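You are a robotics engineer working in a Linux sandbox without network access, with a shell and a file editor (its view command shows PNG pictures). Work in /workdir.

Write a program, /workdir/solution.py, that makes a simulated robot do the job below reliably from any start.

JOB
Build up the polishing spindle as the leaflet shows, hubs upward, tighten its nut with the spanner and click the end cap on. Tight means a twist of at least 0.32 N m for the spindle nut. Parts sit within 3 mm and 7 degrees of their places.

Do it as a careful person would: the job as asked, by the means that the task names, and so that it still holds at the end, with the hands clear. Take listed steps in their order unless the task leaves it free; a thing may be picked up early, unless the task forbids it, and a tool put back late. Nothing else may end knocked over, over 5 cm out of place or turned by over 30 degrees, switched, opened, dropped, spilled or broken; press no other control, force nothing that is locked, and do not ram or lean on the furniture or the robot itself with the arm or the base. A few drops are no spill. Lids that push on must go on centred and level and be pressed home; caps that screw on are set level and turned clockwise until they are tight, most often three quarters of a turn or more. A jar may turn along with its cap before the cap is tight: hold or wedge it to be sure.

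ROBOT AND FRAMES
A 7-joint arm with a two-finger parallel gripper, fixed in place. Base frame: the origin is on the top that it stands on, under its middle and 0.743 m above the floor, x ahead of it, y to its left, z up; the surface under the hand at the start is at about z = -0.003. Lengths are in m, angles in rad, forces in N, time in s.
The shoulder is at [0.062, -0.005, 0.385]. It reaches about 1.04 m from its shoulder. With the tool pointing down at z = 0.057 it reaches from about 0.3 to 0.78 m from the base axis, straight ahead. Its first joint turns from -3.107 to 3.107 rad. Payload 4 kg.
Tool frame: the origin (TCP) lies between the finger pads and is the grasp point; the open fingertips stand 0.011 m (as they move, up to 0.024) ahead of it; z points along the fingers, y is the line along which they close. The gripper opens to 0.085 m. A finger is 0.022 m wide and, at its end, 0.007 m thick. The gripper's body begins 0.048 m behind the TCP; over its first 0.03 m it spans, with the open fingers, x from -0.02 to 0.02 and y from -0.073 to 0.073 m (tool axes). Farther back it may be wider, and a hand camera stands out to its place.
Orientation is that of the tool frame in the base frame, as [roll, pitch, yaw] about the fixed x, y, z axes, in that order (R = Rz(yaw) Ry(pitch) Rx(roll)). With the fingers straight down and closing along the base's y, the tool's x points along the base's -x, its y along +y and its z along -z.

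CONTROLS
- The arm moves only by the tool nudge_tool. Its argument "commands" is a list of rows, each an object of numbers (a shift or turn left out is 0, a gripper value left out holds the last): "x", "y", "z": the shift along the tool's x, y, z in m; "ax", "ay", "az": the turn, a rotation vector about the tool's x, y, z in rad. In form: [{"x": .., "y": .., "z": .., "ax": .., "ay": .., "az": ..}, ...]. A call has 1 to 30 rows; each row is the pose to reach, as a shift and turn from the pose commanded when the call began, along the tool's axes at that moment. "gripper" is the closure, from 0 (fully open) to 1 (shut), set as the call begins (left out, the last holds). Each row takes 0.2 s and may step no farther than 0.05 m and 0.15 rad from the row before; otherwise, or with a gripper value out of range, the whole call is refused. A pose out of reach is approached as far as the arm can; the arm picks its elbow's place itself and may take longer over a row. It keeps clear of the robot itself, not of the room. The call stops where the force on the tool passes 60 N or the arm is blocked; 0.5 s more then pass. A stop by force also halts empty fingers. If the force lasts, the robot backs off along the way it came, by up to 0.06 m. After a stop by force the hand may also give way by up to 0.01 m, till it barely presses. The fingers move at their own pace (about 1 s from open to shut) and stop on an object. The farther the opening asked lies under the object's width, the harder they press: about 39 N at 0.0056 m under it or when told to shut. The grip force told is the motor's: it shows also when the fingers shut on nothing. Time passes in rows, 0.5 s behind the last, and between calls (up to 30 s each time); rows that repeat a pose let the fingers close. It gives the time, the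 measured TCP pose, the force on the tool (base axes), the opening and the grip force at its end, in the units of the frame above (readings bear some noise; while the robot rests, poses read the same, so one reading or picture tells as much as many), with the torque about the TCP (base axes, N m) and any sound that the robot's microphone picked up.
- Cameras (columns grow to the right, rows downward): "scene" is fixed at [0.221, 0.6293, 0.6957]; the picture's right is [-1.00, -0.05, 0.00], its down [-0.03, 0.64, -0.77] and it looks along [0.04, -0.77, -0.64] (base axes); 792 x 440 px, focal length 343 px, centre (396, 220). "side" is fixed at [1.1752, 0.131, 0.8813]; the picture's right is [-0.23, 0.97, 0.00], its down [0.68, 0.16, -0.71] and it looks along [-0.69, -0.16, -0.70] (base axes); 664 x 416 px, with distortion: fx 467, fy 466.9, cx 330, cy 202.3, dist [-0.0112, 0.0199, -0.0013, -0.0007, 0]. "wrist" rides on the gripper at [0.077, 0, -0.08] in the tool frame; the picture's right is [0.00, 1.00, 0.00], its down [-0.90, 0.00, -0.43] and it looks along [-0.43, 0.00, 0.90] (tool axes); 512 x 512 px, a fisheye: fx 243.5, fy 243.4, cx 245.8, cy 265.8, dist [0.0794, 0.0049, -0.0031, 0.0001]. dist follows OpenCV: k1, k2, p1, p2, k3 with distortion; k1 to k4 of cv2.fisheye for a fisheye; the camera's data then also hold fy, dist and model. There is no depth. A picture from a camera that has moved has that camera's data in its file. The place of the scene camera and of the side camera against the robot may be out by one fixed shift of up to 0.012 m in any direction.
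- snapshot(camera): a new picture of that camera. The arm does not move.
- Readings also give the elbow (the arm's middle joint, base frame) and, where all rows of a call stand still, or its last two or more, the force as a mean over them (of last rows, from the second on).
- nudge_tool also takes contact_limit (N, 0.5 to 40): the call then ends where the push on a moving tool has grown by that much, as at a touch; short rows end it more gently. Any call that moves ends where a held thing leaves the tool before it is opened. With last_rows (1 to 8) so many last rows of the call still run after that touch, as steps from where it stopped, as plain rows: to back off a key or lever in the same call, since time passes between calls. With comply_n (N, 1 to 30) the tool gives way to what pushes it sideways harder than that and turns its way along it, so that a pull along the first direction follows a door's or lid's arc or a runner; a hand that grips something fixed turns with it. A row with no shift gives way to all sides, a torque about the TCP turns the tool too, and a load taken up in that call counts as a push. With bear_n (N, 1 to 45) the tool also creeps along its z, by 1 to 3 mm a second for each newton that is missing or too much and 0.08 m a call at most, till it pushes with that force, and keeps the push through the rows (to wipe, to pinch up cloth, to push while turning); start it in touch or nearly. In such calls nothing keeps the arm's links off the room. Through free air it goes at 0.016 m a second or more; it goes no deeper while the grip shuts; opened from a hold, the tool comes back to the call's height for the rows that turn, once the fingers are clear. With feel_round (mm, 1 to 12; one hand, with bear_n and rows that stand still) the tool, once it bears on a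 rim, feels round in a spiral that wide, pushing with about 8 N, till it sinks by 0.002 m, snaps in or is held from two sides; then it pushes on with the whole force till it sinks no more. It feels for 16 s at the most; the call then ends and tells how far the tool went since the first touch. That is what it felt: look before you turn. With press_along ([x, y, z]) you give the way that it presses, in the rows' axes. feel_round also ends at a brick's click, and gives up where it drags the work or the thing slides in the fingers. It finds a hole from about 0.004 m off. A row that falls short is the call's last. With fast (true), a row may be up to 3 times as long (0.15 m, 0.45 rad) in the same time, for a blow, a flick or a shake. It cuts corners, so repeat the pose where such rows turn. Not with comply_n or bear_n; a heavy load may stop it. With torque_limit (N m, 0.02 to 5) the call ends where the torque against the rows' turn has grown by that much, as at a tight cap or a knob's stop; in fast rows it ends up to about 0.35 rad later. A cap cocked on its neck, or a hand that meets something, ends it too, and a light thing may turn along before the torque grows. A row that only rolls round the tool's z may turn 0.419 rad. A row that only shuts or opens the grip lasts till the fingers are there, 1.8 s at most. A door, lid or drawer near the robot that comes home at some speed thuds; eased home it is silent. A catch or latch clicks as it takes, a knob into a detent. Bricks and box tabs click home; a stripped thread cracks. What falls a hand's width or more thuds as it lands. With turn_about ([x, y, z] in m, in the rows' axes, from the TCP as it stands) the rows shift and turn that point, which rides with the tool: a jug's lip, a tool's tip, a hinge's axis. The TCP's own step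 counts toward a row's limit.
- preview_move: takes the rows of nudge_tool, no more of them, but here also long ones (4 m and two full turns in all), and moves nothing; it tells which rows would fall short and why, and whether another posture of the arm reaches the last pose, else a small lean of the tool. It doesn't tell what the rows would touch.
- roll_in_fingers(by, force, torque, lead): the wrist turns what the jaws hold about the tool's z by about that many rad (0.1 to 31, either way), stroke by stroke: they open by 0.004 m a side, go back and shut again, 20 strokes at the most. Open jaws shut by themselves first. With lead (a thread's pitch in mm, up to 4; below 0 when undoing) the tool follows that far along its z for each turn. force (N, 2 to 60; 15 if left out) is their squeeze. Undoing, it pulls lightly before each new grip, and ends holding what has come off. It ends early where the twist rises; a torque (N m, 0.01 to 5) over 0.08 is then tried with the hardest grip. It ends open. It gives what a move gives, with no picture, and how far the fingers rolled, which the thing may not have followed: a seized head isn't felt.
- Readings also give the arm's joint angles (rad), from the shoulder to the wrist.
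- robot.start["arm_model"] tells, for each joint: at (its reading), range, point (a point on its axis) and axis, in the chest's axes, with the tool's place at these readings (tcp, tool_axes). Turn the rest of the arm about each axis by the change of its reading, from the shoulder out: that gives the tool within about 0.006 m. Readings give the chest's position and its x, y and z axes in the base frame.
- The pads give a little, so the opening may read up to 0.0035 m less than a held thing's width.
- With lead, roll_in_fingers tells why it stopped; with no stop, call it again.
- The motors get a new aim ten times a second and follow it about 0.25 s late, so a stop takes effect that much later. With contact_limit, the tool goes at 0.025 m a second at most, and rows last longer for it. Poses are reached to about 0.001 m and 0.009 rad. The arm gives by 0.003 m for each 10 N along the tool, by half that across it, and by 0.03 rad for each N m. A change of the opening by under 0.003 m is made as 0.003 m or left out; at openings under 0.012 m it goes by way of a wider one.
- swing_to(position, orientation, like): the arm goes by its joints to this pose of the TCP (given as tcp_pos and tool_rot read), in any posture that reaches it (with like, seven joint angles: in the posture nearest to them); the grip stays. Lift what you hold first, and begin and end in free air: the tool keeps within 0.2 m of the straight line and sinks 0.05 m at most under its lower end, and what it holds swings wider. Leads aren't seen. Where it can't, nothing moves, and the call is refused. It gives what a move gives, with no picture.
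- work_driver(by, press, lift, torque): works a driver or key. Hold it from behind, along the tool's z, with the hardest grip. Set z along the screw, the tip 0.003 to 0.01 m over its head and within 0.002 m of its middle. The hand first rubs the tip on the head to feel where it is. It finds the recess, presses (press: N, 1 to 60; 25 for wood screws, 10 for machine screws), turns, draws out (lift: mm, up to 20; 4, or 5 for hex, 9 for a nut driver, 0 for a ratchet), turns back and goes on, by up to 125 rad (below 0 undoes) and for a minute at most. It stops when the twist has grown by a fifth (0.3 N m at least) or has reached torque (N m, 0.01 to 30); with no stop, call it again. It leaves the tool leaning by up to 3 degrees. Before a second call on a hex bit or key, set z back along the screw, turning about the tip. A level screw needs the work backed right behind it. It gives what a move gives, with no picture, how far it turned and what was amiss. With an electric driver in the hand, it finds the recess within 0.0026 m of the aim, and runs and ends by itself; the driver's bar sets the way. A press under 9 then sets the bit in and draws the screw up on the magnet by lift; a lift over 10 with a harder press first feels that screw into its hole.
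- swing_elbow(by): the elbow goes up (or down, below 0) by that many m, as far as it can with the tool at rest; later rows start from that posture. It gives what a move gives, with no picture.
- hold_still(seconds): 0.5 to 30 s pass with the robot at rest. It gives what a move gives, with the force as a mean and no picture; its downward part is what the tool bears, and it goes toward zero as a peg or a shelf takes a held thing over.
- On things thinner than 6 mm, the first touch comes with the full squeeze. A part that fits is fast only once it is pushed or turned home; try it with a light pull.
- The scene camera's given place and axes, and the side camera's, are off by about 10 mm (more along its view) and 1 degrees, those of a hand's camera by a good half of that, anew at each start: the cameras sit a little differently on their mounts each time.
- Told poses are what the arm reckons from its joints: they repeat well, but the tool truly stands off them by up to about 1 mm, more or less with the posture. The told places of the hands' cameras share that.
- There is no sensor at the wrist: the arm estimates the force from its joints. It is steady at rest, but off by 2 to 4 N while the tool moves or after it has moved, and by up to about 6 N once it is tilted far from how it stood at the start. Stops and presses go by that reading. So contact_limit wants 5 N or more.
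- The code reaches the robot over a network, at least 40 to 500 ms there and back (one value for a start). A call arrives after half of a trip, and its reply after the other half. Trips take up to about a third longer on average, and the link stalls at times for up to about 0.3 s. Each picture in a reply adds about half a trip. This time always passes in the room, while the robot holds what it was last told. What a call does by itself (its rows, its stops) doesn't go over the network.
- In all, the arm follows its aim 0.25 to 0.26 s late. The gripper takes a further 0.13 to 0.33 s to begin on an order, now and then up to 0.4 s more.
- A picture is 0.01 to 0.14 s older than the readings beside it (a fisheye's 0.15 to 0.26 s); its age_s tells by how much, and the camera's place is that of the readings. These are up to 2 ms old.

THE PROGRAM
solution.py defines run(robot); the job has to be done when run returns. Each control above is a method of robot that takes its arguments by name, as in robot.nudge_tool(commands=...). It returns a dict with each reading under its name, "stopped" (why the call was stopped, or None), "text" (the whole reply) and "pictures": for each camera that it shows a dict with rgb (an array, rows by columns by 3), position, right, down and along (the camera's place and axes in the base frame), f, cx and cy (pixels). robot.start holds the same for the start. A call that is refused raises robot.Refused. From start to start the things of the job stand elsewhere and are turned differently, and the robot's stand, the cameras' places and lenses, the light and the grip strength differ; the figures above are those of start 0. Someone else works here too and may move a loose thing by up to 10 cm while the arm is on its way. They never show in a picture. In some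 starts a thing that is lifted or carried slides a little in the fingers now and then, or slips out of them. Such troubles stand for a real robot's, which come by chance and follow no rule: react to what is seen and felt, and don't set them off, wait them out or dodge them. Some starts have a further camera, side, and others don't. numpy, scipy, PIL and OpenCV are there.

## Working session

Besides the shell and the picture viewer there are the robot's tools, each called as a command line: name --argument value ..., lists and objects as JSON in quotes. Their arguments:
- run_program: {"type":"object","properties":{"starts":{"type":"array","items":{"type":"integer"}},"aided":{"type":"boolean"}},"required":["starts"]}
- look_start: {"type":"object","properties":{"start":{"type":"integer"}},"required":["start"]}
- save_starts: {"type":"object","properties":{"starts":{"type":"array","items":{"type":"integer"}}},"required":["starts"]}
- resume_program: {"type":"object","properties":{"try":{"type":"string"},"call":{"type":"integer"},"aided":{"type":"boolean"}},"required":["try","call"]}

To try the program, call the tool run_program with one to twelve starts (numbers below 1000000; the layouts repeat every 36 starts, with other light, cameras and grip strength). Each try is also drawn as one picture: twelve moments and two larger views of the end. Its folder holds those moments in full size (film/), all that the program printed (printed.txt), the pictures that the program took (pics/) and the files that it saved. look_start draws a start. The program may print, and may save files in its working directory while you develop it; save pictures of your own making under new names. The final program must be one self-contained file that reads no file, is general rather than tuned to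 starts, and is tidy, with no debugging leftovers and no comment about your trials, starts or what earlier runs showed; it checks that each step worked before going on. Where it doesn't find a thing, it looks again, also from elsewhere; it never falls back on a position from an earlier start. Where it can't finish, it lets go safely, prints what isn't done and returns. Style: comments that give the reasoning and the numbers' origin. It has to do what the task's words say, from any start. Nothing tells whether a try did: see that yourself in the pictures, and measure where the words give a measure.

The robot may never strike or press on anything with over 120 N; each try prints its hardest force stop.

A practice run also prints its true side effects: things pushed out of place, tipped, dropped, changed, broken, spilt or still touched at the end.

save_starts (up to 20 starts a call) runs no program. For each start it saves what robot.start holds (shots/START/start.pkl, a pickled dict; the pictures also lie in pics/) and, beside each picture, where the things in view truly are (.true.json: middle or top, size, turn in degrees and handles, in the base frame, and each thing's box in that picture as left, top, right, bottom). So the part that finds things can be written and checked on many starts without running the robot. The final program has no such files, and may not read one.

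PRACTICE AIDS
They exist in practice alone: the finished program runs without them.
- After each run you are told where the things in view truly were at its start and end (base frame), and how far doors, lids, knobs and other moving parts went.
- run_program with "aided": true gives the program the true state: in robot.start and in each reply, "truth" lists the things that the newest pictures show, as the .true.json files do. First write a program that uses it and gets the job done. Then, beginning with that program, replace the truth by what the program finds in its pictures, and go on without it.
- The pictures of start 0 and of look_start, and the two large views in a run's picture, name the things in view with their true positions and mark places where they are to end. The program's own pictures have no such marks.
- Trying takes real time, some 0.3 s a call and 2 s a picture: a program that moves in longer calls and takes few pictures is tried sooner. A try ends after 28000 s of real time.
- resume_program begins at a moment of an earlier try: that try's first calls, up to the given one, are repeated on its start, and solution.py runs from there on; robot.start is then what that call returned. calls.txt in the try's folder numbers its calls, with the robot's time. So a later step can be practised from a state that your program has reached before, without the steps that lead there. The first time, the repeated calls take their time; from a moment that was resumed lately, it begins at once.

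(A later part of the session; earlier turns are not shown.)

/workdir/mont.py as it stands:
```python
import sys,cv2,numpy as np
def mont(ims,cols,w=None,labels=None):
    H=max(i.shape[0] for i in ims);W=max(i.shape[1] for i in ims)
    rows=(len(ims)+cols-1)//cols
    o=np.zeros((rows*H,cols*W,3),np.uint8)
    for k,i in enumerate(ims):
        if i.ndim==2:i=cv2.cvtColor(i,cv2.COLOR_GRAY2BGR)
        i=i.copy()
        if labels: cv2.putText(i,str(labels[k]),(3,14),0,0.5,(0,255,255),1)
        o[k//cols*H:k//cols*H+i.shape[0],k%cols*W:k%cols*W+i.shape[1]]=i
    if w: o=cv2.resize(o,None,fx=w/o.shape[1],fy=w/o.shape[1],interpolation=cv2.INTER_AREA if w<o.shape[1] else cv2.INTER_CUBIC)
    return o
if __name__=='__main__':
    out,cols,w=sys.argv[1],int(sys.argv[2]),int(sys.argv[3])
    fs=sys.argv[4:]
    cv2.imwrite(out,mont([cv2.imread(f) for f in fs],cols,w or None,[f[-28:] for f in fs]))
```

```bash
cd /workdir && cat src/50_eyes.py src/60_parts.py
```

```text
# ---------------------------------------------------------------- looking round

class Eyes:
    """Looks with the wrist camera and keeps the room's picture of things up to date."""

    def __init__(self, arm, room):
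        self.arm, self.room = arm, room
        self.mount = np.zeros(6)
        self.views = [View(arm.robot.start["pictures"]["wrist"], self.mount)]     # of the survey
        self.camera = (self.views[0].told_place - arm.place) @ arm.axes

    def picture(self):
        self.arm.rest()     # a picture is up to 0.26 s old
        return View(self.arm.robot.snapshot(camera="wrist")["pictures"]["wrist"], self.mount)

    def look(self, spot, distance, heading, lean=0.2):
        """A picture of a spot, from as near to this distance, heading and lean as there is room for."""
        arm, room = self.arm, self.room
        if arm.opening < 0.08:
            arm.jaws(OPEN)
        turns, leans, scales = (a.ravel() for a in np.meshgrid(
            np.radians(np.arange(-180, 180, 20)), [0.2, 0.45, 0.7, 0.9], [0.8, 1, 1.3, 1.7]))
        R = hand_axes(heading + turns, leans)
        # The spot shows between the picture's middle and its upper rim, clear of the fingers.
        sight = about(1, -0.2) @ UP
        p = spot - R @ self.camera - (distance * scales)[:, None] * (R @ sight)
        hidden = ~in_sight(spot, p + R @ self.camera, STAND, 0.35)
        cost = np.abs(turns) + 2 * np.abs(leans - lean) + 3 * np.abs(scales - 1) + 3 * hidden
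        plans = room.plans(arm.joints, [(p, R)], hand_balls(OPEN) + [0, 0, 0, 0.02], room.solids(), cost)
        travel(arm, room, [plan for plan in plans if p[plan.index, 2] > room.z + 0.05])
        return self.picture()

    # -------- the survey at the beginning

    def survey(self):
        """Look the bench over from high up, then the spindle's plate from close by."""
        arm, room = self.arm, self.room

        def add(*wish):
            try:
                self.views.append(self.look(*wish))
            except Trouble as trouble:
                print(f"One view is left out: {trouble}.")

        heading = bearing(arm.axes[:, 0])
        room.edges = find_bench(self.views, room.z)
        for change in (0, -np.sign(arm.joints[6]) * np.pi / 2):
            add(room.bench_middle if room.edges else np.array([0.45, 0, room.z]), 0.55, heading + change)
            room.edges = find_bench(self.views, room.z)
        for change in (0, 1.5, 3.0):
            self.find_furniture()
            along, offset = room.sides[-1]
            half = along * (offset - along @ room.bench_middle)
            for share in (-0.6, -0.2, 0.2, 0.6):
                add(room.bench_middle + share * half, 0.42, bearing(share * half) + change)
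            if self.find_furniture():
                break
        else:
            raise Trouble("the spindle or the leaflet is not to be seen")
        self.calibrate()
        room.spanner = max(filter(None, (find_spanner(view, room.z + ON_REST) for view in self.views)),
                           key=lambda spanner: spanner.score, default=None)
        heading = bearing(arm.axes[:, 0])
        for n in range(4):
            add(room.spindle, 0.24, heading + n * np.pi / 2, 0.8)
        self.calibrate()

    def find_furniture(self):
        room = self.room
        room.edges = find_bench(self.views, room.z)
        if not room.edges:
            raise Trouble("the bench is not to be seen")
        spots = room.bench_cells(0.03)
        room.board = find_board(self.views, spots[room.inside_bench(spots) > 0.05])
        room.spindle, room.plate_angle = find_plate(self.views, room.bench_cells(0.003), 0.003) or (None, 0.0)
        if room.board is not None:
            self.place_walls()
        return room.board is not None and room.spindle is not None

    def place_walls(self):
        """The wall is behind the long side on which the leaflet stands. Beyond the bench's ends
        there may be a pillar."""
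        room = self.room
        leaflet = room.board[0] + 0.1 * level(room.board[1]) - room.bench_middle
        front, ahead = min(room.sides[:2], key=lambda side: side[0] @ leaflet)
        room.walls = [(-front, WALL - ahead)] + [(normal, offset + 0.08) for normal, offset in room.sides[2:]]

    def widen_bench(self, view):
        """The stand hides an end of the bench from the survey; a later picture may show more of it."""
        edges = find_bench(self.views + [view], self.room.z, self.room.sides[:2])
        if sum(offset for _, offset in edges) > sum(offset for _, offset in self.room.edges) + 0.03:
            self.views.append(view)
            self.room.edges = edges
            self.place_walls()

    def calibrate(self, z_doubt=0.01):
        """Find the camera's mount and the bench's height for which all views put each round part
        at one place. Then take stock of everything anew."""
        room, views = self.room, self.views
        seen = [(n, KINDS.index(part.kind), view.project(part.place + part.kind.height * UP), part.kind.height, part.grain)
                for n, view in enumerate(views) for part in find_parts(view, room.z)
                if part.kind not in (NUT, CAP) and part.score > SURE and part.grain < 0.004]
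        if len(seen) < 12:
            raise Trouble("too few parts are to be seen")
        numbers, kinds, uv, heights, grains = map(np.array, zip(*seen))

        def places(x):
            self.mount[:] = x[:6]
            return np.vstack([view.on_level(uv[numbers == n], x[6] + heights[numbers == n, None])[:, :2]
                              for n, view in enumerate(views)])

        def misfit(x, i, j):
            at = places(x)
            doubt = np.hypot(0.001, 0.3 * np.hypot(grains[i], grains[j]))     # the arm's and the pixels'
            return np.r_[((at[i] - at[j]) / doubt[:, None]).ravel(), x[:6] / 0.01, (x[6] - room.z) / z_doubt]

        x = np.r_[self.mount, room.z]
        for gate in (0.045, 0.015, 0.006):      # like parts lie over 0.05 m apart
            at = places(x)
            pairs = np.nonzero((numbers[:, None] < numbers) & (kinds[:, None] == kinds) & (length(at[:, None] - at) < gate))
            x = least_squares(misfit, x, args=pairs, x_scale=0.001, loss="soft_l1").x
        self.mount[:], room.z = x[:6], x[6]

        self.find_furniture()
        self.find_axis()
        room.parts = []
        for view in views:
            self.note(view)

    def find_axis(self):
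        """The spindle stands in the middle of its plate's four bolts."""
        room = self.room
        if room.spindle is None:
            raise Trouble("the spindle is not to be seen")
        for reach in (0.009, 0.004):
            offsets = BOLT_CIRCLE * level(room.plate_angle + np.pi / 4 + np.arange(4) * np.pi / 2)
            seen = []
            for view in self.views:
                for offset in offsets:
                    bolt = room.spindle + offset + BOLT_TOP * UP
                    if view.sees(bolt)[0] and view.pixel_size(bolt) < 0.002:
                        match = view.match(bolt, circle(BOLT_RADIUS, 24), reach)
                        if quality(match) > 0.55:
                            seen.append((offset, view.on_level(match.pixel, bolt[2]) - bolt, view.pixel_size(bolt)))
            if len(seen) >= 4:
                offset, error, grain = map(np.array, zip(*seen))
                x = least_squares(lambda x: ((error - x[2] * np.cross(UP, offset))[:, :2] - x[:2]).ravel()
                                  / np.repeat(0.7 * grain, 2), np.zeros(3), loss="soft_l1").x
                room.spindle, room.plate_angle = room.spindle + at_height(x, 0), room.plate_angle + x[2]

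    # -------- keeping up with what moves

    def note(self, view):
        """Enter the parts that a picture shows, and strike those where it shows bare wood."""
        room = self.room

        def gone(part):
            points = part.place + circle(0.75 * part.kind.rim, 12, part.kind.rim_height)[0]
            return (view.pixel_size(part.place) < 0.25 * part.kind.radius and view.sees(points).all()
                    and pixels(view.wood, view.project(points)).mean() > 0.8)

        room.parts = [part for part in room.parts if not gone(part)]
        toppled = [part for kind in PROFILES if kind in room.fallen for part in find_toppled(view, room.z, kind)]
        for new in find_parts(view, room.z) + toppled:
            olds = [old for old in room.parts if apart(old.place, new.place) < max(old.kind.rim, new.kind.rim)]
            # The newer sighting counts unless it is clearly the poorer.
            if (new.score > 0.3 and all(new.score / new.grain > 0.8 * old.score / old.grain for old in olds)
                    and room.in_the_open(view, new)):
                room.parts = [part for part in room.parts if part not in olds] + [new]

    def sweep(self, first_spots):
        """Pictures of these spots, and then of the whole bench, twice over."""
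        room = self.room

        def spots():
            yield from first_spots
            for shift in (0.05, 0.15):
                cells = room.bench_cells(0.2).reshape(-1, 3) + [shift, shift, 0]
                yield from sorted(cells[room.inside_bench(cells) > 0], key=lambda cell: apart(cell, self.arm.place))

        for spot in spots():
            try:
                view = self.look(at_height(spot, room.z), 0.3, bearing(spot) + room.random.uniform(-1.5, 1.5))
            except Trouble:
                continue
            self.widen_bench(view)
            self.note(view)
            yield view

    def find_spanner(self):
        """Look closely where the spanner is thought to be, and then everywhere."""
        room = self.room
        for view in self.sweep([] if room.spanner is None else [room.spanner.middle] * 4):
            spanner = find_spanner(view, room.z + ON_REST)
            if room.rest is not None and not (spanner and room.on_rest(spanner)):
                spanner = find_spanner(view, room.z + ON_BENCH) or spanner
            if spanner and room.inside_bench(spanner.middle) > 0:
                room.spanner = spanner
                return
        raise Trouble("the spanner is not to be seen")

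    def top_of_stack(self, view, kind):
        """How far above its seat a part of this kind is on the spindle; None if it isn't."""
        seat = at_height(self.room.spindle, self.room.stack_top + kind.height)
        # Light differs with the height, so only the hue is held to closely.
        like = view.likeness(kind.tint, np.r_[0.8, 0.1 + 0.3 * np.abs(kind.tint[1:])])
        best = (0.3, None)
        for z in np.arange(seat[2], self.room.z + TIP + kind.height, 0.006):
            top = at_height(seat, z)
            if view.sees(top)[0]:
                match, _ = match_part(view, kind, top, 0.003)
                face = view.project(top + circle((kind.radius + BORE) / 2)[0])
                score = quality(match) * np.median(pixels(like, face)) ** 0.5
                if score > best[0]:
                    ray = view.ray(match.pixel)
                    best = (score, view.place[2] + ray[2] * apart(view.place, seat) / length(ray[:2]) - seat[2])
        return best[1]


# ---------------------------------------------------------------- handling the parts

HEADINGS = np.radians(np.arange(0, 360, 10))
# A part is led down the whole shaft, which clears the camera from a lean of 0.87 on.
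# Beyond 1.05 the back of the hand would meet the bench.
THREADING_LEANS = (0.92, 1.0)
TIPPING_LEANS = (-0.7, -0.57, 0.87, 1.0)      # a right angle apart; under -0.7 the camera would meet the bench
ANY_LEANS = (-0.25, 0.0, 0.3, 0.6, 0.85, 1.0)
ROOMY = 0.004       # the least room for the hand that covers the errors of sight and arm

# offset is the middle of the part's underside, in tool axes.
Held = namedtuple("Held", "kind offset lean")


def pad_point(lean, width):
    """Where, in tool axes, the underside of a gripped part has its middle: level with the pads'
    lowest corner, and centred in the width that they have 5 mm above it."""
    t, h = np.maximum(np.abs(lean), 1e-6), 0.005
    front = np.minimum(h / np.tan(t), 0.022 * np.cos(t) - (h - 0.022 * np.sin(t)) * np.tan(t))
    ahead = (front - h * np.tan(t)) / 2
    return np.stack([np.where(lean < 0, -1, 1) * (ahead * np.cos(t) - 0.011), 0 * t,
                     fingertip(width) + ahead * np.sin(t)], -1)


class Fitter:
    """Takes parts from the bench to the spindle."""

    def __init__(self, arm, room, eyes):
        self.arm, self.room, self.eyes = arm, room, eyes
        self.wanted = self.held = None      # the kind whose turn it is, and what the hand holds

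    def back_off(self, distance=0.06):
        self.arm.shift(-distance * self.arm.aim_axes[:, 2])

    def point_at(self, spot, opening=0.0, shaft=True):
        """Bring the fingertips straight down to 25 mm over a spot."""
        arm, room = self.arm, self.room
        R = hand_axes(HEADINGS, 0 * HEADINGS)
        p = np.tile(spot + fingertip(opening) * UP, (len(R), 1))
        arm.jaws(opening)
        plans = room.plans(arm.joints, [(p + 0.025 * UP, R), (p, R)], hand_balls(opening), room.solids(shaft=shaft))
        arm.line(p[0] + 0.025 * UP, R[travel(arm, room, plans).index])

    def feel_bench(self):
        """Sight gives the bench's height to 3 mm, a light touch to 0.5 mm."""
        arm, room = self.arm, self.room
        spots = room.free_spots(room.spindle, 0.06)[:30]
        patches = spots[:, None] + grid((0, 0), 0.025, 0.005, 0).reshape(-1, 3)
        bareness = plan_view(self.eyes.views, lambda view: view.wood, patches).mean(1)
        self.point_at(room.random.choice(spots[np.argsort(-bareness)[:5 + 5 * room.setbacks]]))
        missed = arm.shift(-0.035 * UP, step=0.002, contact_limit=6)
        z = arm.place[2] - fingertip(0)
        self.back_off()
        if missed or abs(z - room.z) > 0.006:
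            self.eyes.note(self.eyes.picture())
            raise Trouble("the fingers did not meet the bench where it was seen")
        room.z = z

    # -------- picking up

    def grips(self, part, leans):
        """Plans for gripping a part, and the places, axes, leans and ways out that they index."""
        kind, turns = part.kind, HEADINGS
        askew = wrap(turns + np.pi / 2, np.pi / 3) * (kind is NUT)      # a nut is best held by its flats
        if part.toppled == 1:       # the fingers slant toward its foot, of which a spacer has two
            turns = np.radians([170, 180, 190] + [-10, 0, 10] * (kind is SPACER))
            askew = wrap(turns, np.pi)
        cost = np.tile(12 * np.abs(askew), len(leans))
        slants, leans = (a.ravel() for a in np.meshgrid(part.angle + turns, leans))
        R = hand_axes(slants + np.pi * (leans < 0), leans)
        floor = part.place + (kind.rim_height if kind in WHEELS else 0) * UP
        if part.toppled:            # the side that it will rest on is to be flush with the pads' foremost corner
            floor = floor - 0.006 * level(slants)
        p = floor - turned(R, pad_point(leans, 2 * kind.radius))
        out = 0.03 * (UP - R[:, :, 2])
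        plans = self.room.plans(self.arm.joints, [(p + share * out, R) for share in (1, 0.3, 0.02)],
                                hand_balls(2 * kind.radius + 0.011), self.room.solids(part), cost)
        return plans, list(zip(p, R, leans, out))

    def approach(self, part, leans):
        """Bring the open fingers before a part. Gives the grip that is planned."""
        plans, choices = self.grips(part, leans)
        self.arm.jaws(2 * part.kind.radius + 0.011)
        return choices[travel(self.arm, self.room, plans).index]

    def has_hold(self, kind):
        """Whether the jaws stand at the part's width, less the pads' give or plus a nut's corners."""
        return -0.0045 < self.arm.opening - 2 * kind.radius < 0.004

    def close_on(self, part, p, R, lean, out):
        """Grip a part and lift it. The fingertips find the floor by touch and close 1 mm above it;
        they advance as they close."""
        arm, kind, width = self.arm, part.kind, 2 * part.kind.radius
        self.room.parts.remove(part)
        arm.line(p + 0.3 * out, R)
        if arm.line(p + 0.012 * UP, step=0.005, contact_limit=8):
            arm.line(p - 0.008 * UP, step=0.0025, contact_limit=6)
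        rise = arm.place[2] - p[2] + (fingertip(width) - fingertip(arm.opening)) * np.cos(lean)
        if -0.004 < rise < 0.016:       # after a fall, it may lie with one edge on something
            arm.line(p + (rise + 0.001) * UP, R)
            arm.jaws(width - 0.01)
        if not self.has_hold(kind):
            arm.jaws(width + 0.011)
            arm.line(p + out, R)
            self.eyes.note(self.eyes.picture())
            raise Trouble(f"the fingers did not get hold of the {kind.name}")
        self.held = Held(kind, (part.place + max(rise, 0) * UP - arm.place) @ R * [1, 0, 1], lean)
        arm.through([(arm.aim + 0.012 * UP, R), (arm.aim + out / 2, R), (p + out, R)])

    def see_again(self, part, view):
        """The part as a new picture shows it; None if it is not there."""
        self.eyes.note(view)
        return next((other for other in self.room.parts
                     if other.kind is part.kind and apart(other.place, part.place) < part.kind.radius), None)

    def pick(self, part, leans):
        """Pick up a part that stands upright."""
        room, kind = self.room, part.kind
        p, R, lean, out = self.approach(part, leans)

        # It may have been moved meanwhile, or have been mistaken from afar.
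        view = self.eyes.picture()
        there = self.see_again(part, view)
        match, _ = match_part(view, kind, part.place + kind.height * UP, 0.006)
        if not there or there.toppled or quality(match) < 0.4:
            room.parts = [other for other in room.parts if other is not part]
            raise Trouble(f"the {kind.name} does not stand where it was seen")
        there.place = at_height(view.on_level(match.pixel, room.z + kind.height), room.z)
        p = p + there.place - at_height(p + R @ pad_point(lean, 2 * kind.radius), room.z)
        if room.hand_gap(p[None] + 0.001 * UP, R[None], hand_balls(self.arm.opening), room.solids(there))[0] < 0:
            raise Trouble(f"something lies in the way to the {kind.name}")
        self.close_on(there, p, R, lean, out)

    def stand_up(self, part):
        """Grip a toppled part aslant, tip the hand through a right angle and set it down, until it stands."""
        for _ in range(4):
            part = self.see_again(part, self.eyes.look(part.place, 0.17, bearing(self.arm.axes[:, 0]), 0.45))
            if not part or not part.toppled:
                return
            self.close_on(part, *self.approach(part, TIPPING_LEANS))
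            lean = self.held.lean - np.sign(self.held.lean) * np.pi / 2
            self.held = Held(part.kind, pad_point(lean, 2 * part.kind.radius), lean)
            part = self.set_down()

    def candidates(self, kind):
        """The parts of a kind that stand on the bench, after looking for them and righting them if need be."""
        room = self.room

        def known(least):
            return [part for part in room.parts if part.kind is kind and part.score > least]

        if not known(SURE):
            for _ in self.eyes.sweep([part.place for part in room.parts if part.score <= SURE]):
                if known(SURE):
                    break
        for part in known(SURE):
            if part.toppled:
                self.stand_up(part)
        standing = [part for part in known(SURE) or known(0) if not part.toppled]
        if not standing:
            raise Trouble(f"no {kind.name} is seen standing on the bench")
        return standing

    def take(self, kind, leans):
        """Get a part of this kind into the hand, at one of these leans."""
        self.wanted = kind
        # The far ones go first, before the stack has grown into the arm's way.
        parts = sorted(self.candidates(kind), key=lambda part: -apart(part.place, self.arm.kin.shoulder))
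        for part in parts:
            if any(plan.gap > ROOMY for plan in self.grips(part, leans)[0][:5]):
                return self.pick(part, leans)
        # None has room for that grip: carry one to a bare place with any grip.
        part = max(parts, key=lambda part: max([plan.gap for plan in self.grips(part, ANY_LEANS)[0]], default=0))
        self.pick(part, ANY_LEANS)
        return self.pick(self.set_down(), leans)

    # -------- carrying

    def carry(self, above, down_to, shaft):
        """Bring the part's underside to a point, from where there is room to lower it to a height
        and to back off. Then look whether it has slid, and make up for that."""
        arm, room, (kind, offset, lean) = self.arm, self.room, self.held
        R = hand_axes(HEADINGS, lean + 0 * HEADINGS)
        top, low = above - R @ offset, at_height(above, down_to) - R @ offset
        poses = [(p, R) for p in (top, (top + low) / 2, low, low - 0.06 * R[:, :, 2])]
        rim = offset + circle(max(kind.rim - 0.01, 0), 12, 0.01)[0] @ R[0]
        plans = room.plans(arm.joints, poses, hand_balls(2 * kind.radius + 0.012), room.solids(shaft=shaft))
        index = travel(arm, room, plans, np.column_stack([rim, np.full(12, 0.01)])).index
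        arm.line(top[index], R[index])

        view = self.eyes.picture()
        expected = arm.place + arm.axes @ offset + kind.height * UP
        match, _ = match_part(view, kind, expected, 0.008)
        if quality(match) > 0.45 and lean > 0.5:      # with less lean the pads hide too much of it
            slide = (view.on_level(match.pixel, expected[2]) - expected) @ R[index] * [1, 0, 1]
            self.held = self.held._replace(offset=offset + slide)

    @property
    def underside(self):
        return self.arm.place + self.arm.axes @ self.held.offset

    def lead(self, point, R, **options):
        """Move the part's underside straight to a point."""
        return self.arm.line(point - R @ self.held.offset, R, **options)

    def let_go(self):
        self.arm.jaws(2 * self.held.kind.radius + 0.012)
        self.held = None
        self.back_off()

    def set_down(self):
        """Put the part on a bare place of the bench."""
        room = self.room
        spot = room.free_spots(self.arm.place)[0]
        self.carry(spot + 0.04 * UP, room.z, True)
        self.lead(spot - 0.005 * UP, self.arm.aim_axes, step=0.003, contact_limit=7)
        room.parts.append(Part(self.held.kind, spot, bearing(self.arm.axes[:, 1]), SURE + 0.01, 0.003))
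        self.let_go()
        return room.parts[-1]

    def lower_onto_spindle(self, seat):
        """Lead the part down over the tip until it stops; seat is the height where it should."""
        arm, room = self.arm, self.room
        tip = room.spindle + TIP * UP
        self.carry(tip + 0.02 * UP, seat, False)
        R = arm.aim_axes
        # If it stands on the tip or on the shaft's shoulder, try again a little to each side.
        for miss in np.vstack([np.zeros(3), circle(0.0015, 6)[0], circle(0.003, 10)[0]]):
            self.lead(tip + miss + 0.005 * UP, R, rest=1)
            self.lead(at_height(tip + miss, seat - 0.006), R, step=0.01, contact_limit=10)
            for _ in range(3):
                if seat + 0.003 < self.underside[2] < tip[2] - 0.005:     # it rubs: give way sideways
                    self.lead(at_height(self.underside, seat - 0.006), R, step=0.01, contact_limit=14, comply_n=4)
            if self.underside[2] < max(seat + 0.004, room.z + THREAD_TOP - 0.006):
                break
            self.lead(at_height(self.underside, tip[2] + 0.005), R, step=0.006)
        else:
            raise Trouble(f"the {self.held.kind.name} does not go over the spindle's tip")
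        # The shaft has pushed the part toward where its axis truly is.
        room.spindle = room.spindle + 0.3 * at_height(self.underside - room.spindle, 0)

    # -------- the leaflet's steps

    def height_on_spindle(self, kind):
        """How far above its seat the top part is seen, if it is of this kind."""
        eyes, room = self.eyes, self.room
        height = eyes.top_of_stack(eyes.picture(), kind)
        for change in (0.5, -1.5):
            if height is None or height > 0.004:
                view = eyes.look(at_height(room.spindle, room.stack_top), 0.2, bearing(self.arm.axes[:, 0]) + change, 0.9)
                height = eyes.top_of_stack(view, kind)
        return height

    def stack(self, kind):
        """Put the next part on the spindle."""
        room = self.room
        self.take(kind, THREADING_LEANS)
        try:
            self.lower_onto_spindle(room.stack_top)
            felt_home = abs(self.underside[2] - room.stack_top) < 0.003 and self.has_hold(kind)
        except Slipped:
            if apart(self.underside, room.spindle) > 0.005:
                raise
            felt_home = False       # it may have run down the shaft by itself
        self.let_go()
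        if not felt_home and self.height_on_spindle(kind) is None:
            raise Slipped(f"the {kind.name} is not on the spindle")
        room.stack.append(kind)

    def roll_nut(self, height):
        """Roll the nut down from this height over its seat until it just touches. Gives its new height."""
        arm, left, stopped = self.arm, 2 * np.pi * height / PITCH, None
        for _ in range(10):
            # Noise can feign so small a twist. After an early stop it goes on more firmly, but only to the seat.
            by, torque = (min(left, 31), 0.18) if stopped else (31, 0.06)
            reply = arm.call("roll_in_fingers", by=by, lead=1000 * PITCH, torque=torque)
            left, stopped = left - reply["fingers rolled"], reply["stopped"]
            if stopped and left < 0.2:
                break
        arm.jaws(0.04)
        self.back_off()
        height = self.height_on_spindle(NUT)
        if height is None:
            raise Slipped("the nut is not on the spindle")
        return height

    def run_nut_down(self):
        """Set the nut on the thread and roll it down with the fingers, leaving the rest to the spanner."""
        room = self.room
        self.take(NUT, [0.0])
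        self.lower_onto_spindle(room.z + THREAD_TOP + 0.001)
        self.held = None
        height = self.roll_nut(NUT.height)
        for _ in range(2):
            if height > 0.004:
                self.point_at(at_height(room.spindle, room.stack_top + height + 0.002), 0.04, shaft=False)
                self.arm.shift(-0.025 * UP, step=0.003, contact_limit=8)
                height = self.roll_nut(height)
        if height > 0.004:
            raise Trouble("the nut has not run down")
        room.stack.append(NUT)

    def set_cap(self):
        arm, room = self.arm, self.room
        self.take(CAP, [0.0])
        arm.snapped = False
        self.lower_onto_spindle(room.z + CAP_FOOT)
        self.let_go()
        room.stack.append(CAP)

    def press_cap(self):
        """Press on the cap's dome with the shut fingertips, harder and harder until it clicks."""
        arm = self.arm
        self.point_at(self.room.spindle + (CAP_FOOT + CAP.height) * UP, shaft=False)
        arm.shift(-0.035 * UP, step=0.002, contact_limit=8)
        for _ in range(14):
            if not arm.snapped and length(arm.force) < 48:      # push fits take 45 N at most
                arm.shift(-0.003 * UP, step=0.001, rest=2)
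        self.back_off()
        if not arm.snapped:
            raise Trouble("no click was heard")
```

View /workdir/runs/052_start245/film.png

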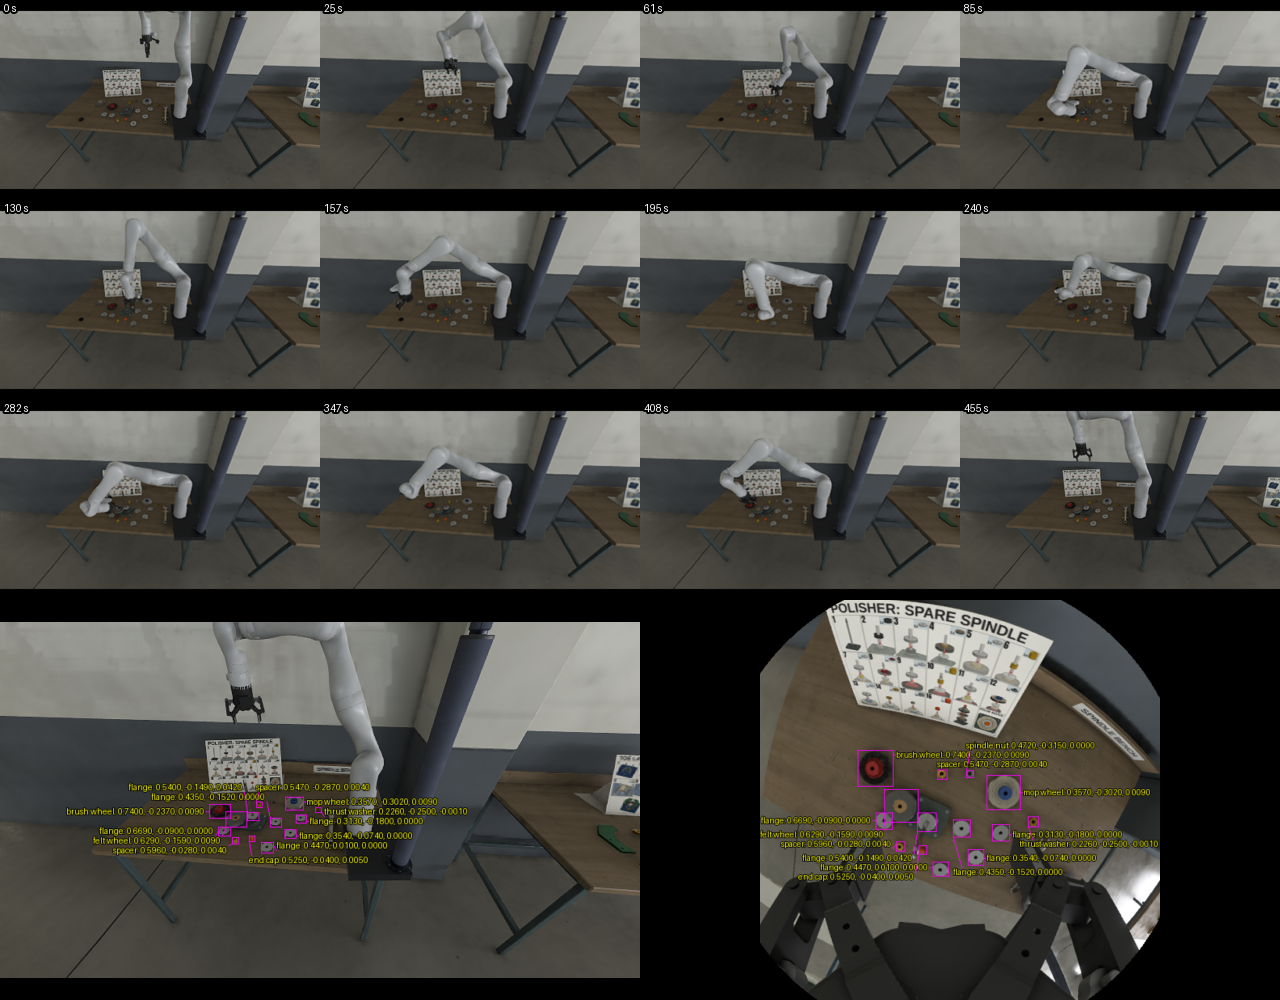

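```bash
cd /workdir && ls runs/052_start245/pics/*wrist.png | wc -l; ls runs/052_start246/pics/*wrist.png | head -24 | xargs -n1 basename | tr '\n' ' '; cat > pf.py <<'E'
import sys,cv2,glob
from mont import mont
cols,width=int(sys.argv[1]),int(sys.argv[2]); ims=[];labs=[]
for a in sys.argv[3:]:
    r,ns=a.split(':'); run,s=r.split('_'); d,=glob.glob(f'/workdir/runs/{int(run):03d}_start{s}')
    F=sorted(glob.glob(d+'/pics/*_wrist.png'),key=lambda f:int(f.split('/')[-1].split('_')[0]))
    for n in ns.split(','):
        ims.append(cv2.imread(F[int(n)])[:440]); labs.append(f"{s}:#{n}")
cv2.imwrite('/workdir/tmp/a.png',mont(ims,cols,width,labs))
E
python pf.py 3 512 52_245:18,19,20 52_246:14,15,16
```

```text
40
000_wrist.png 004_wrist.png 008_wrist.png 012_wrist.png 015_wrist.png 022_wrist.png 025_wrist.png 033_wrist.png 042_wrist.png 047_wrist.png 057_wrist.png 078_wrist.png 088_wrist.png 1006_wrist.png 1012_wrist.png 1019_wrist.png 1022_wrist.png 1032_wrist.png 1036_wrist.png 1039_wrist.png 1043_wrist.png 1049_wrist.png 104_wrist.png 1054_wrist.png 
```

View /workdir/tmp/a.png

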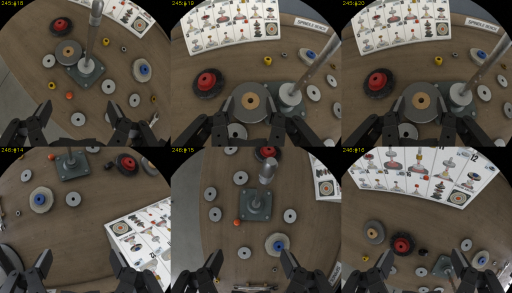

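```bash
cd /workdir && python pf.py 3 1536 52_245:16,18,19 52_246:12,13,16
```

```text
(no output)
```

View /workdir/tmp/a.png

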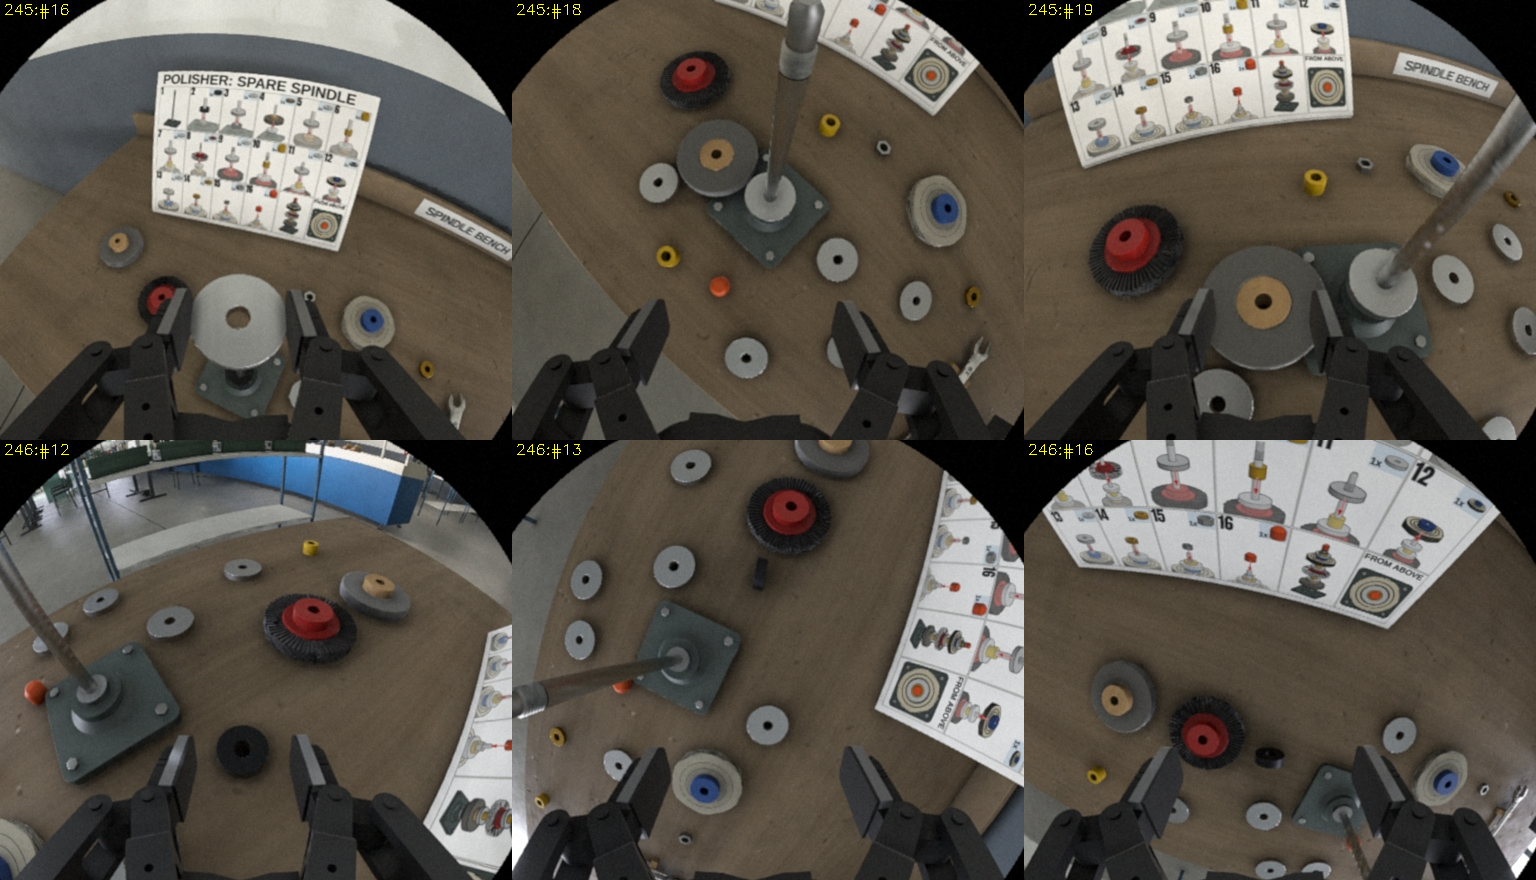

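```bash
cd /workdir && grep -v -E "^[0-9]+ [0-9.]+ s [a-z_]+$" runs/052_start242/calls.txt | head; cat src/12_hand.py src/20_view.py
```

```text
def fingertip(opening):
    """How far the fingertips stand ahead of the TCP (found by touching a flat top)."""
    return np.interp(opening, [0, 0.017, 0.034, 0.051, 0.060, 0.0685, 0.0853],
                     [0.0238, 0.0242, 0.0233, 0.0210, 0.0191, 0.0168, 0.0108])


def box_of_balls(x, y, z, radius):
    """Balls (x, y, z, radius) that fill a box with these spans."""
    def ticks(low, high):
        if high - low <= 2 * radius:
            return [(low + high) / 2]
        return np.linspace(low + radius, high - radius, int(np.ceil((high - low) / (2 * radius))))
    return np.array([(a, b, c, radius) for a in ticks(*x) for b in ticks(*y) for c in ticks(*z)])


def hand_balls(opening):
    """The hand's outline in tool axes."""
    y, tip = opening / 2, fingertip(opening)
    finger = np.vstack([
        box_of_balls((-0.011, 0.011), (y, y + 0.008), (tip - 0.03, tip), 0.004),
        box_of_balls((-0.008, 0.008), (y + 0.004, y + 0.014), (tip - 0.04, tip - 0.006), 0.005),
        box_of_balls((-0.018, 0.018), (y, y + 0.03), (tip - 0.06, tip - 0.038), 0.011),
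        box_of_balls((-0.02, 0.02), (0, 0.063 + y / 4), (-0.09, -0.04), 0.013)])
    return np.vstack([
        finger, finger * [1, -1, 1, 1],
        box_of_balls((-0.056, -0.032), (-0.02, 0.02), (-0.113, -0.075), 0.007),   # rear box
        box_of_balls((0.035, 0.078), (-0.047, 0.047), (-0.162, -0.133), 0.015),   # wrist module
        [(0.083, 0, -0.092, 0.018), (0.055, 0, -0.105, 0.013)],                   # camera, bracket
        [(0, 0, z, 0.043) for z in np.arange(-0.125, -0.3, -0.03)]])


class Arm:
    """The robot's controls, with poses in the base frame."""

    def __init__(self, robot):
        self.robot = robot
        self.kin = Kinematics(robot.start)
        self.reply = robot.start
        self.snapped = False       # whether a catch has been heard to take
        self.bumps = 0             # how many swings something has stopped
        self.aim, self.aim_axes = self.place, self.axes

    @property
    def place(self):
        return np.array(self.reply["tcp_pos"])

    @property
    def axes(self):
        return Rotation.from_euler("xyz", self.reply["tool_rot"]).as_matrix()

    @property
    def joints(self):
        return np.array(self.reply["joint angles"])

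    @property
    def opening(self):
        return self.reply["opening"]

    @property
    def force(self):
        return np.array(self.reply.get("mean force", self.reply["wrist_force"]))

    def call(self, control, **arguments):
        """A control after which the tool's aim is simply where it stands."""
        self.reply = getattr(self.robot, control)(**arguments)
        self.aim, self.aim_axes = self.place, self.axes
        self.snapped |= "heard: snap" in self.reply["text"]
        if "left the tool" in (self.reply["stopped"] or ""):
            raise Slipped("it slipped out of the fingers")
        return self.reply

    def through(self, poses, **options):
        """Run one row for each pose; tells whether it got to the end."""
        for first in range(0, len(poses), 30):
            batch = poses[first:first + 30]
            rows = [dict(zip(("x", "y", "z", "ax", "ay", "az"),
                             np.r_[(p - self.aim) @ self.aim_axes, turn_vector(self.aim_axes.T @ R)].tolist()))
                    for p, R in batch]
            reply = self.call("nudge_tool", commands=rows, **options)
            if reply["stopped"] or "out of reach" in reply["text"]:
                return False
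            if "comply_n" not in options and "bear_n" not in options:
                self.aim, self.aim_axes = batch[-1]
        return True

    def line(self, place, axes=None, step=0.02, rest=0, **options):
        """Go straight to a pose, and stand there for rest rows."""
        way = np.asarray(place, float) - self.aim
        swing = turn_vector(self.aim_axes.T @ (self.aim_axes if axes is None else axes))
        count = int(max(length(way) / step, length(swing) / 0.1)) + 1
        shares = np.minimum(np.arange(1, count + 1 + rest) / count, 1)
        return self.through([(self.aim + s * way, self.aim_axes @ turn(s * swing)) for s in shares], **options)

    def shift(self, way, **options):
        return self.line(self.aim + way, **options)

    def jaws(self, opening):
        self.line(self.aim, gripper=float(np.clip(1 - opening / OPEN, 0, 1)))

    def rest(self):
        self.call("hold_still", seconds=0.5)

    def swing_toward(self, q):
        """Swing as much of the straight way through joint space as swing_to takes; gives that share."""
        start = self.joints
        span = np.abs(q - start).max()
        for share in [1] + [share for share in (0.7, 0.5, 0.35, 0.25, 0.17, 0.1) if share * span > 0.2]:
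            way = np.linspace(start, start + share * (q - start), 9)
            tcp, tool, _, _ = self.kin.forward(way)
            # It keeps the tool near the straight line and hardly lets it sink, or takes a way of its own.
            # It also evens out the tool's tilt between the ends; 0.05 rad of that moves the wrist by 15 mm.
            even = tool[0, 2] + tool[-1, 2]
            if (length(tcp - np.linspace(tcp[0], tcp[-1], 9)).max() < 0.15
                    and tcp[:, 2].min() > min(tcp[0, 2], tcp[-1, 2]) - 0.04
                    and length(tool[4, 2] - even / length(even)) < 0.05):
                try:
                    self.call("swing_to", position=tcp[-1].tolist(), like=way[-1].tolist(),
                              orientation=Rotation.from_matrix(tool[-1]).as_euler("xyz").tolist())
                    return share
                except self.robot.Refused:
                    continue
        # Close to the stand it refuses all swings, but takes rows.
        share = 0.4 / max(span, 0.4)
        return share * self.through(list(zip(*self.kin.forward(np.linspace(start, start + share * (q - start), 16))[:2])))

    def swing(self, q):
        if self.bumps > 3:
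            raise Trouble("the arm keeps meeting things that were not seen")
        for _ in range(20):
            share = self.swing_toward(q)
            self.bumps += bool(self.reply["stopped"])
            if self.reply["stopped"] or not share:
                break
            if share == 1:
                return
        raise Trouble("the arm did not get there")


# ---------------------------------------------------------------- pictures

def pixels(image, uv):
    """The image's values at (column, row) places of any shape."""
    flat = np.asarray(uv, np.float32).reshape(len(uv), -1, 2)
    values = cv2.remap(image, flat, None, cv2.INTER_LINEAR)
    return values.reshape(uv.shape[:-1] + image.shape[2:])


def vote(edge):
    """An edge's strength on a scale from 0 to 1, so that a few glints do not outweigh the rest."""
    return edge / (edge + 0.12)


class View:
    """A picture of the wrist camera.

    mount is the correction to the camera's told place (a shift and a rotation vector in its own
    axes). All views share the one array, so each calibration improves the older ones too.
    tint holds log brightness, log red/green and log green/blue, each less that of the bench's
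    wood nearby, which takes out exposure, colour cast and uneven light."""

    def __init__(self, picture, mount):
        self.mount = mount
        self.told_place = np.array(picture["position"])
        self.told_axes = np.column_stack([picture[k] for k in ("right", "down", "along")])
        self.focal = np.array([picture["f"], picture["fy"]])
        self.centre = np.array([picture["cx"], picture["cy"]])
        self.dist = np.array(picture["dist"], float)
        rgb = cv2.GaussianBlur(np.asarray(picture["rgb"], np.float32), (0, 0), 0.7)
        v, u = np.indices(rgb.shape[:2]) - self.centre[::-1, None, None]
        self.lit = (np.hypot(u, v) < 1.14 * self.focal[0]).astype(np.float32)
        # The open hand fills the picture from just below its middle, but for a gap.
        self.clear = self.lit * ((v < 25) | ((np.abs(u) < 55) & (v < 125)))

        log = np.log(rgb + 4)
        tint = np.dstack([log.mean(2), log[..., 0] - log[..., 1], log[..., 1] - log[..., 2]])
        smooth = cv2.GaussianBlur(tint, (0, 0), 1.2)
        # The finger links are a neutral grey; the wood is redder than they by this much.
        links = (v > 150) & (v < 215) & (np.abs(np.abs(u) - 135) < 30)
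        hue = np.median(smooth[links], 0)[1:] + [0.145, 0.24]
        for width in (1.5, 1.0, 1.0):
            wood = (length((smooth[..., 1:] - hue) / [0.06, 0.09]) < width) & (self.lit > 0)
            if wood.sum() > 500:
                hue = np.median(smooth[wood], 0)[1:]
        usual = np.r_[np.median(tint[wood if wood.any() else links, 0]), hue].astype(np.float32)
        self.wood = wood.astype(np.float32)
        weight = cv2.blur(self.wood, (91, 91))[..., None] + 0.02
        local = usual + cv2.blur((tint - usual) * self.wood[..., None], (91, 91)) / weight
        self.tint = tint - local
        even = rgb / np.exp(usual[0])
        self.slope_u = cv2.Scharr(even, -1, 1, 0, scale=1 / 32)
        self.slope_v = cv2.Scharr(even, -1, 0, 1, scale=1 / 32)

    @property
    def place(self):
        return self.told_place + self.told_axes @ self.mount[:3]

    @property
    def axes(self):
        return self.told_axes @ turn(self.mount[3:])

    def project(self, points):
        local = (points - self.place) @ self.axes
        off = length(local[..., :2]) + 1e-9
        angle = np.minimum(np.arctan2(off, local[..., 2]), 1.6)
        bent = angle * np.polyval(np.r_[self.dist[::-1], 1], angle ** 2)
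        return self.centre + self.focal * local[..., :2] * (bent / off)[..., None]

    def ray(self, uv):
        flat = (np.asarray(uv, float) - self.centre) / self.focal
        angle = bent = length(flat) + 1e-9
        for _ in range(12):
            angle = bent / np.polyval(np.r_[self.dist[::-1], 1], angle ** 2)
        local = np.concatenate([flat * (np.sin(angle) / bent)[..., None], np.cos(angle)[..., None]], -1)
        return local @ self.axes.T

    def on_level(self, uv, z):
        """Where the pixels' rays meet the level plane at height z."""
        ray = self.ray(uv)
        return self.place + ray * (z - self.place[2]) / np.minimum(ray[..., 2:], -1e-3)

    def pixel_size(self, points):
        """How much of a level surface at these points one pixel covers, at worst."""
        way = self.place - points
        return length(way) ** 2 / np.maximum(way[..., 2], 1e-3) / self.focal[0]

    def sees(self, points):
        return pixels(self.clear, self.project(np.atleast_2d(points))) > 0.5

    def likeness(self, tint, spread=None):
        """1 where a pixel has this tint, falling to 0 well before that of the wood."""
        if spread is None:
            spread = np.r_[0.35, 0.045 + 0.15 * (np.hypot(*tint[1:]) + np.abs(tint[1:]))]
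        off = (self.tint - np.float32(tint)) / np.float32(spread)
        return np.exp(-0.5 * (off ** 2).sum(2)) * self.lit

    def hue_strength(self, tint):
        """How much of a strong tint's hue each pixel has; gloss and shade change this little."""
        hue = self.tint[..., 1:] @ [1, 1j] / complex(*tint[1:])
        return np.float32((hue.real - 1.2 * np.abs(hue.imag)) * np.exp(0.7 * self.tint[..., 0]) * self.clear)

    def edge(self, uv, normal):
        """How strongly the colour changes across the normals."""
        return length(pixels(self.slope_u, uv) * normal[..., :1] + pixels(self.slope_v, uv) * normal[..., 1:])

    def trace(self, centre, outline):
        """Pixels and normals of an outline: points about centre, and their tangents."""
        points, tangents = outline
        uv = self.project(centre + points)
        along = self.project(centre + points + 1e-4 * tangents) - uv
        return uv, along[:, ::-1] * [1, -1] / length(along)[:, None]

    def match(self, centre, outline, reach):
        """Lay an outline on the picture's edges.

        It is tried at every shift within reach (m), then fitted to a fraction of a pixel.
        Gives centre's pixel, the size against the expected one, and the share that lies on edges."""
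        middle, (uv, normal) = self.project(centre), self.trace(centre, outline)
        n = int(np.ceil(reach * self.focal[0] / length(centre - self.place)))
        shifts = np.mgrid[-n:n + 1, -n:n + 1].reshape(2, -1).T
        shift = shifts[vote(self.edge(uv + shifts[:, None], normal)).mean(1).argmax()]

        # On a small outline the search stays short, or it would jump to the next edge.
        span = np.clip(0.17 * length(uv - middle).max(), 1, 2)
        steps = np.linspace(-span, span, 17)
        rows = np.arange(len(uv))
        effect = np.column_stack([normal, ((uv - middle) * normal).sum(1)])
        fit = np.r_[shift, 0.0]
        for _ in range(2):
            now = uv + fit[:2] + fit[2] * (uv - middle)
            profile = self.edge(now[:, None] + steps[:, None] * normal[:, None], normal[:, None])
            peak = profile.argmax(1)
            crest = np.maximum(profile - 0.75 * profile[rows, peak, None], 0) + 1e-9
            crest *= np.abs(steps - steps[peak, None]) <= 1
            found = (crest * steps).sum(1) / crest.sum(1)
            sure = np.minimum(profile[rows, peak] / 0.1, 1) ** 2 * (np.abs(steps[peak]) < span)
            change = np.zeros(3)
            for scatter in (1.5, 0.8, 0.5, 0.5):
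                weight = sure / (1 + ((found - effect @ change) / scatter) ** 2)
                change = np.linalg.solve(effect.T * weight @ effect + np.diag([0.05, 0.05, 20]),
                                         effect.T * weight @ found)
            fit += change
        return Match(middle + fit[:2], 1 + fit[2], weight.mean())


Match = namedtuple("Match", "pixel size share")


def circle(radius, count=48, z=0.0):
    angles = np.arange(count) * 2 * np.pi / count
    return radius * level(angles) + z * UP, level(angles + np.pi / 2)


def hexagon(half_width, angle):
    """A nut's flats; angle is the bearing that one of them faces."""
    faces = np.repeat(angle + np.arange(6) * np.pi / 3, 6)
    along = np.tile(np.linspace(-0.42, 0.42, 6), 6)[:, None]
    tangents = level(faces + np.pi / 2)
    return half_width * (level(faces) + along * tangents), tangents


def joined(*outlines):
    return tuple(np.vstack(side) for side in zip(*outlines))


def grid(centre, half, step, z):
    """A level square of points; rows run along y and columns along x."""
    ticks = np.arange(-int(half / step), int(half / step) + 1) * step
    x, y = np.meshgrid(centre[0] + ticks, centre[1] + ticks)
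    return np.dstack([x, y, np.full_like(x, z)])


def ring_mean(image, inner, outer, step):
    """Mean of a top view over a ring about each of its points."""
    r = length(grid((0, 0), outer + step, step, 0))
    kernel = np.clip((outer - r) / step + 0.5, 0, 1) * np.clip((r - inner) / step + 0.5, 0, 1)
    return cv2.filter2D(image, -1, kernel / kernel.sum())
```

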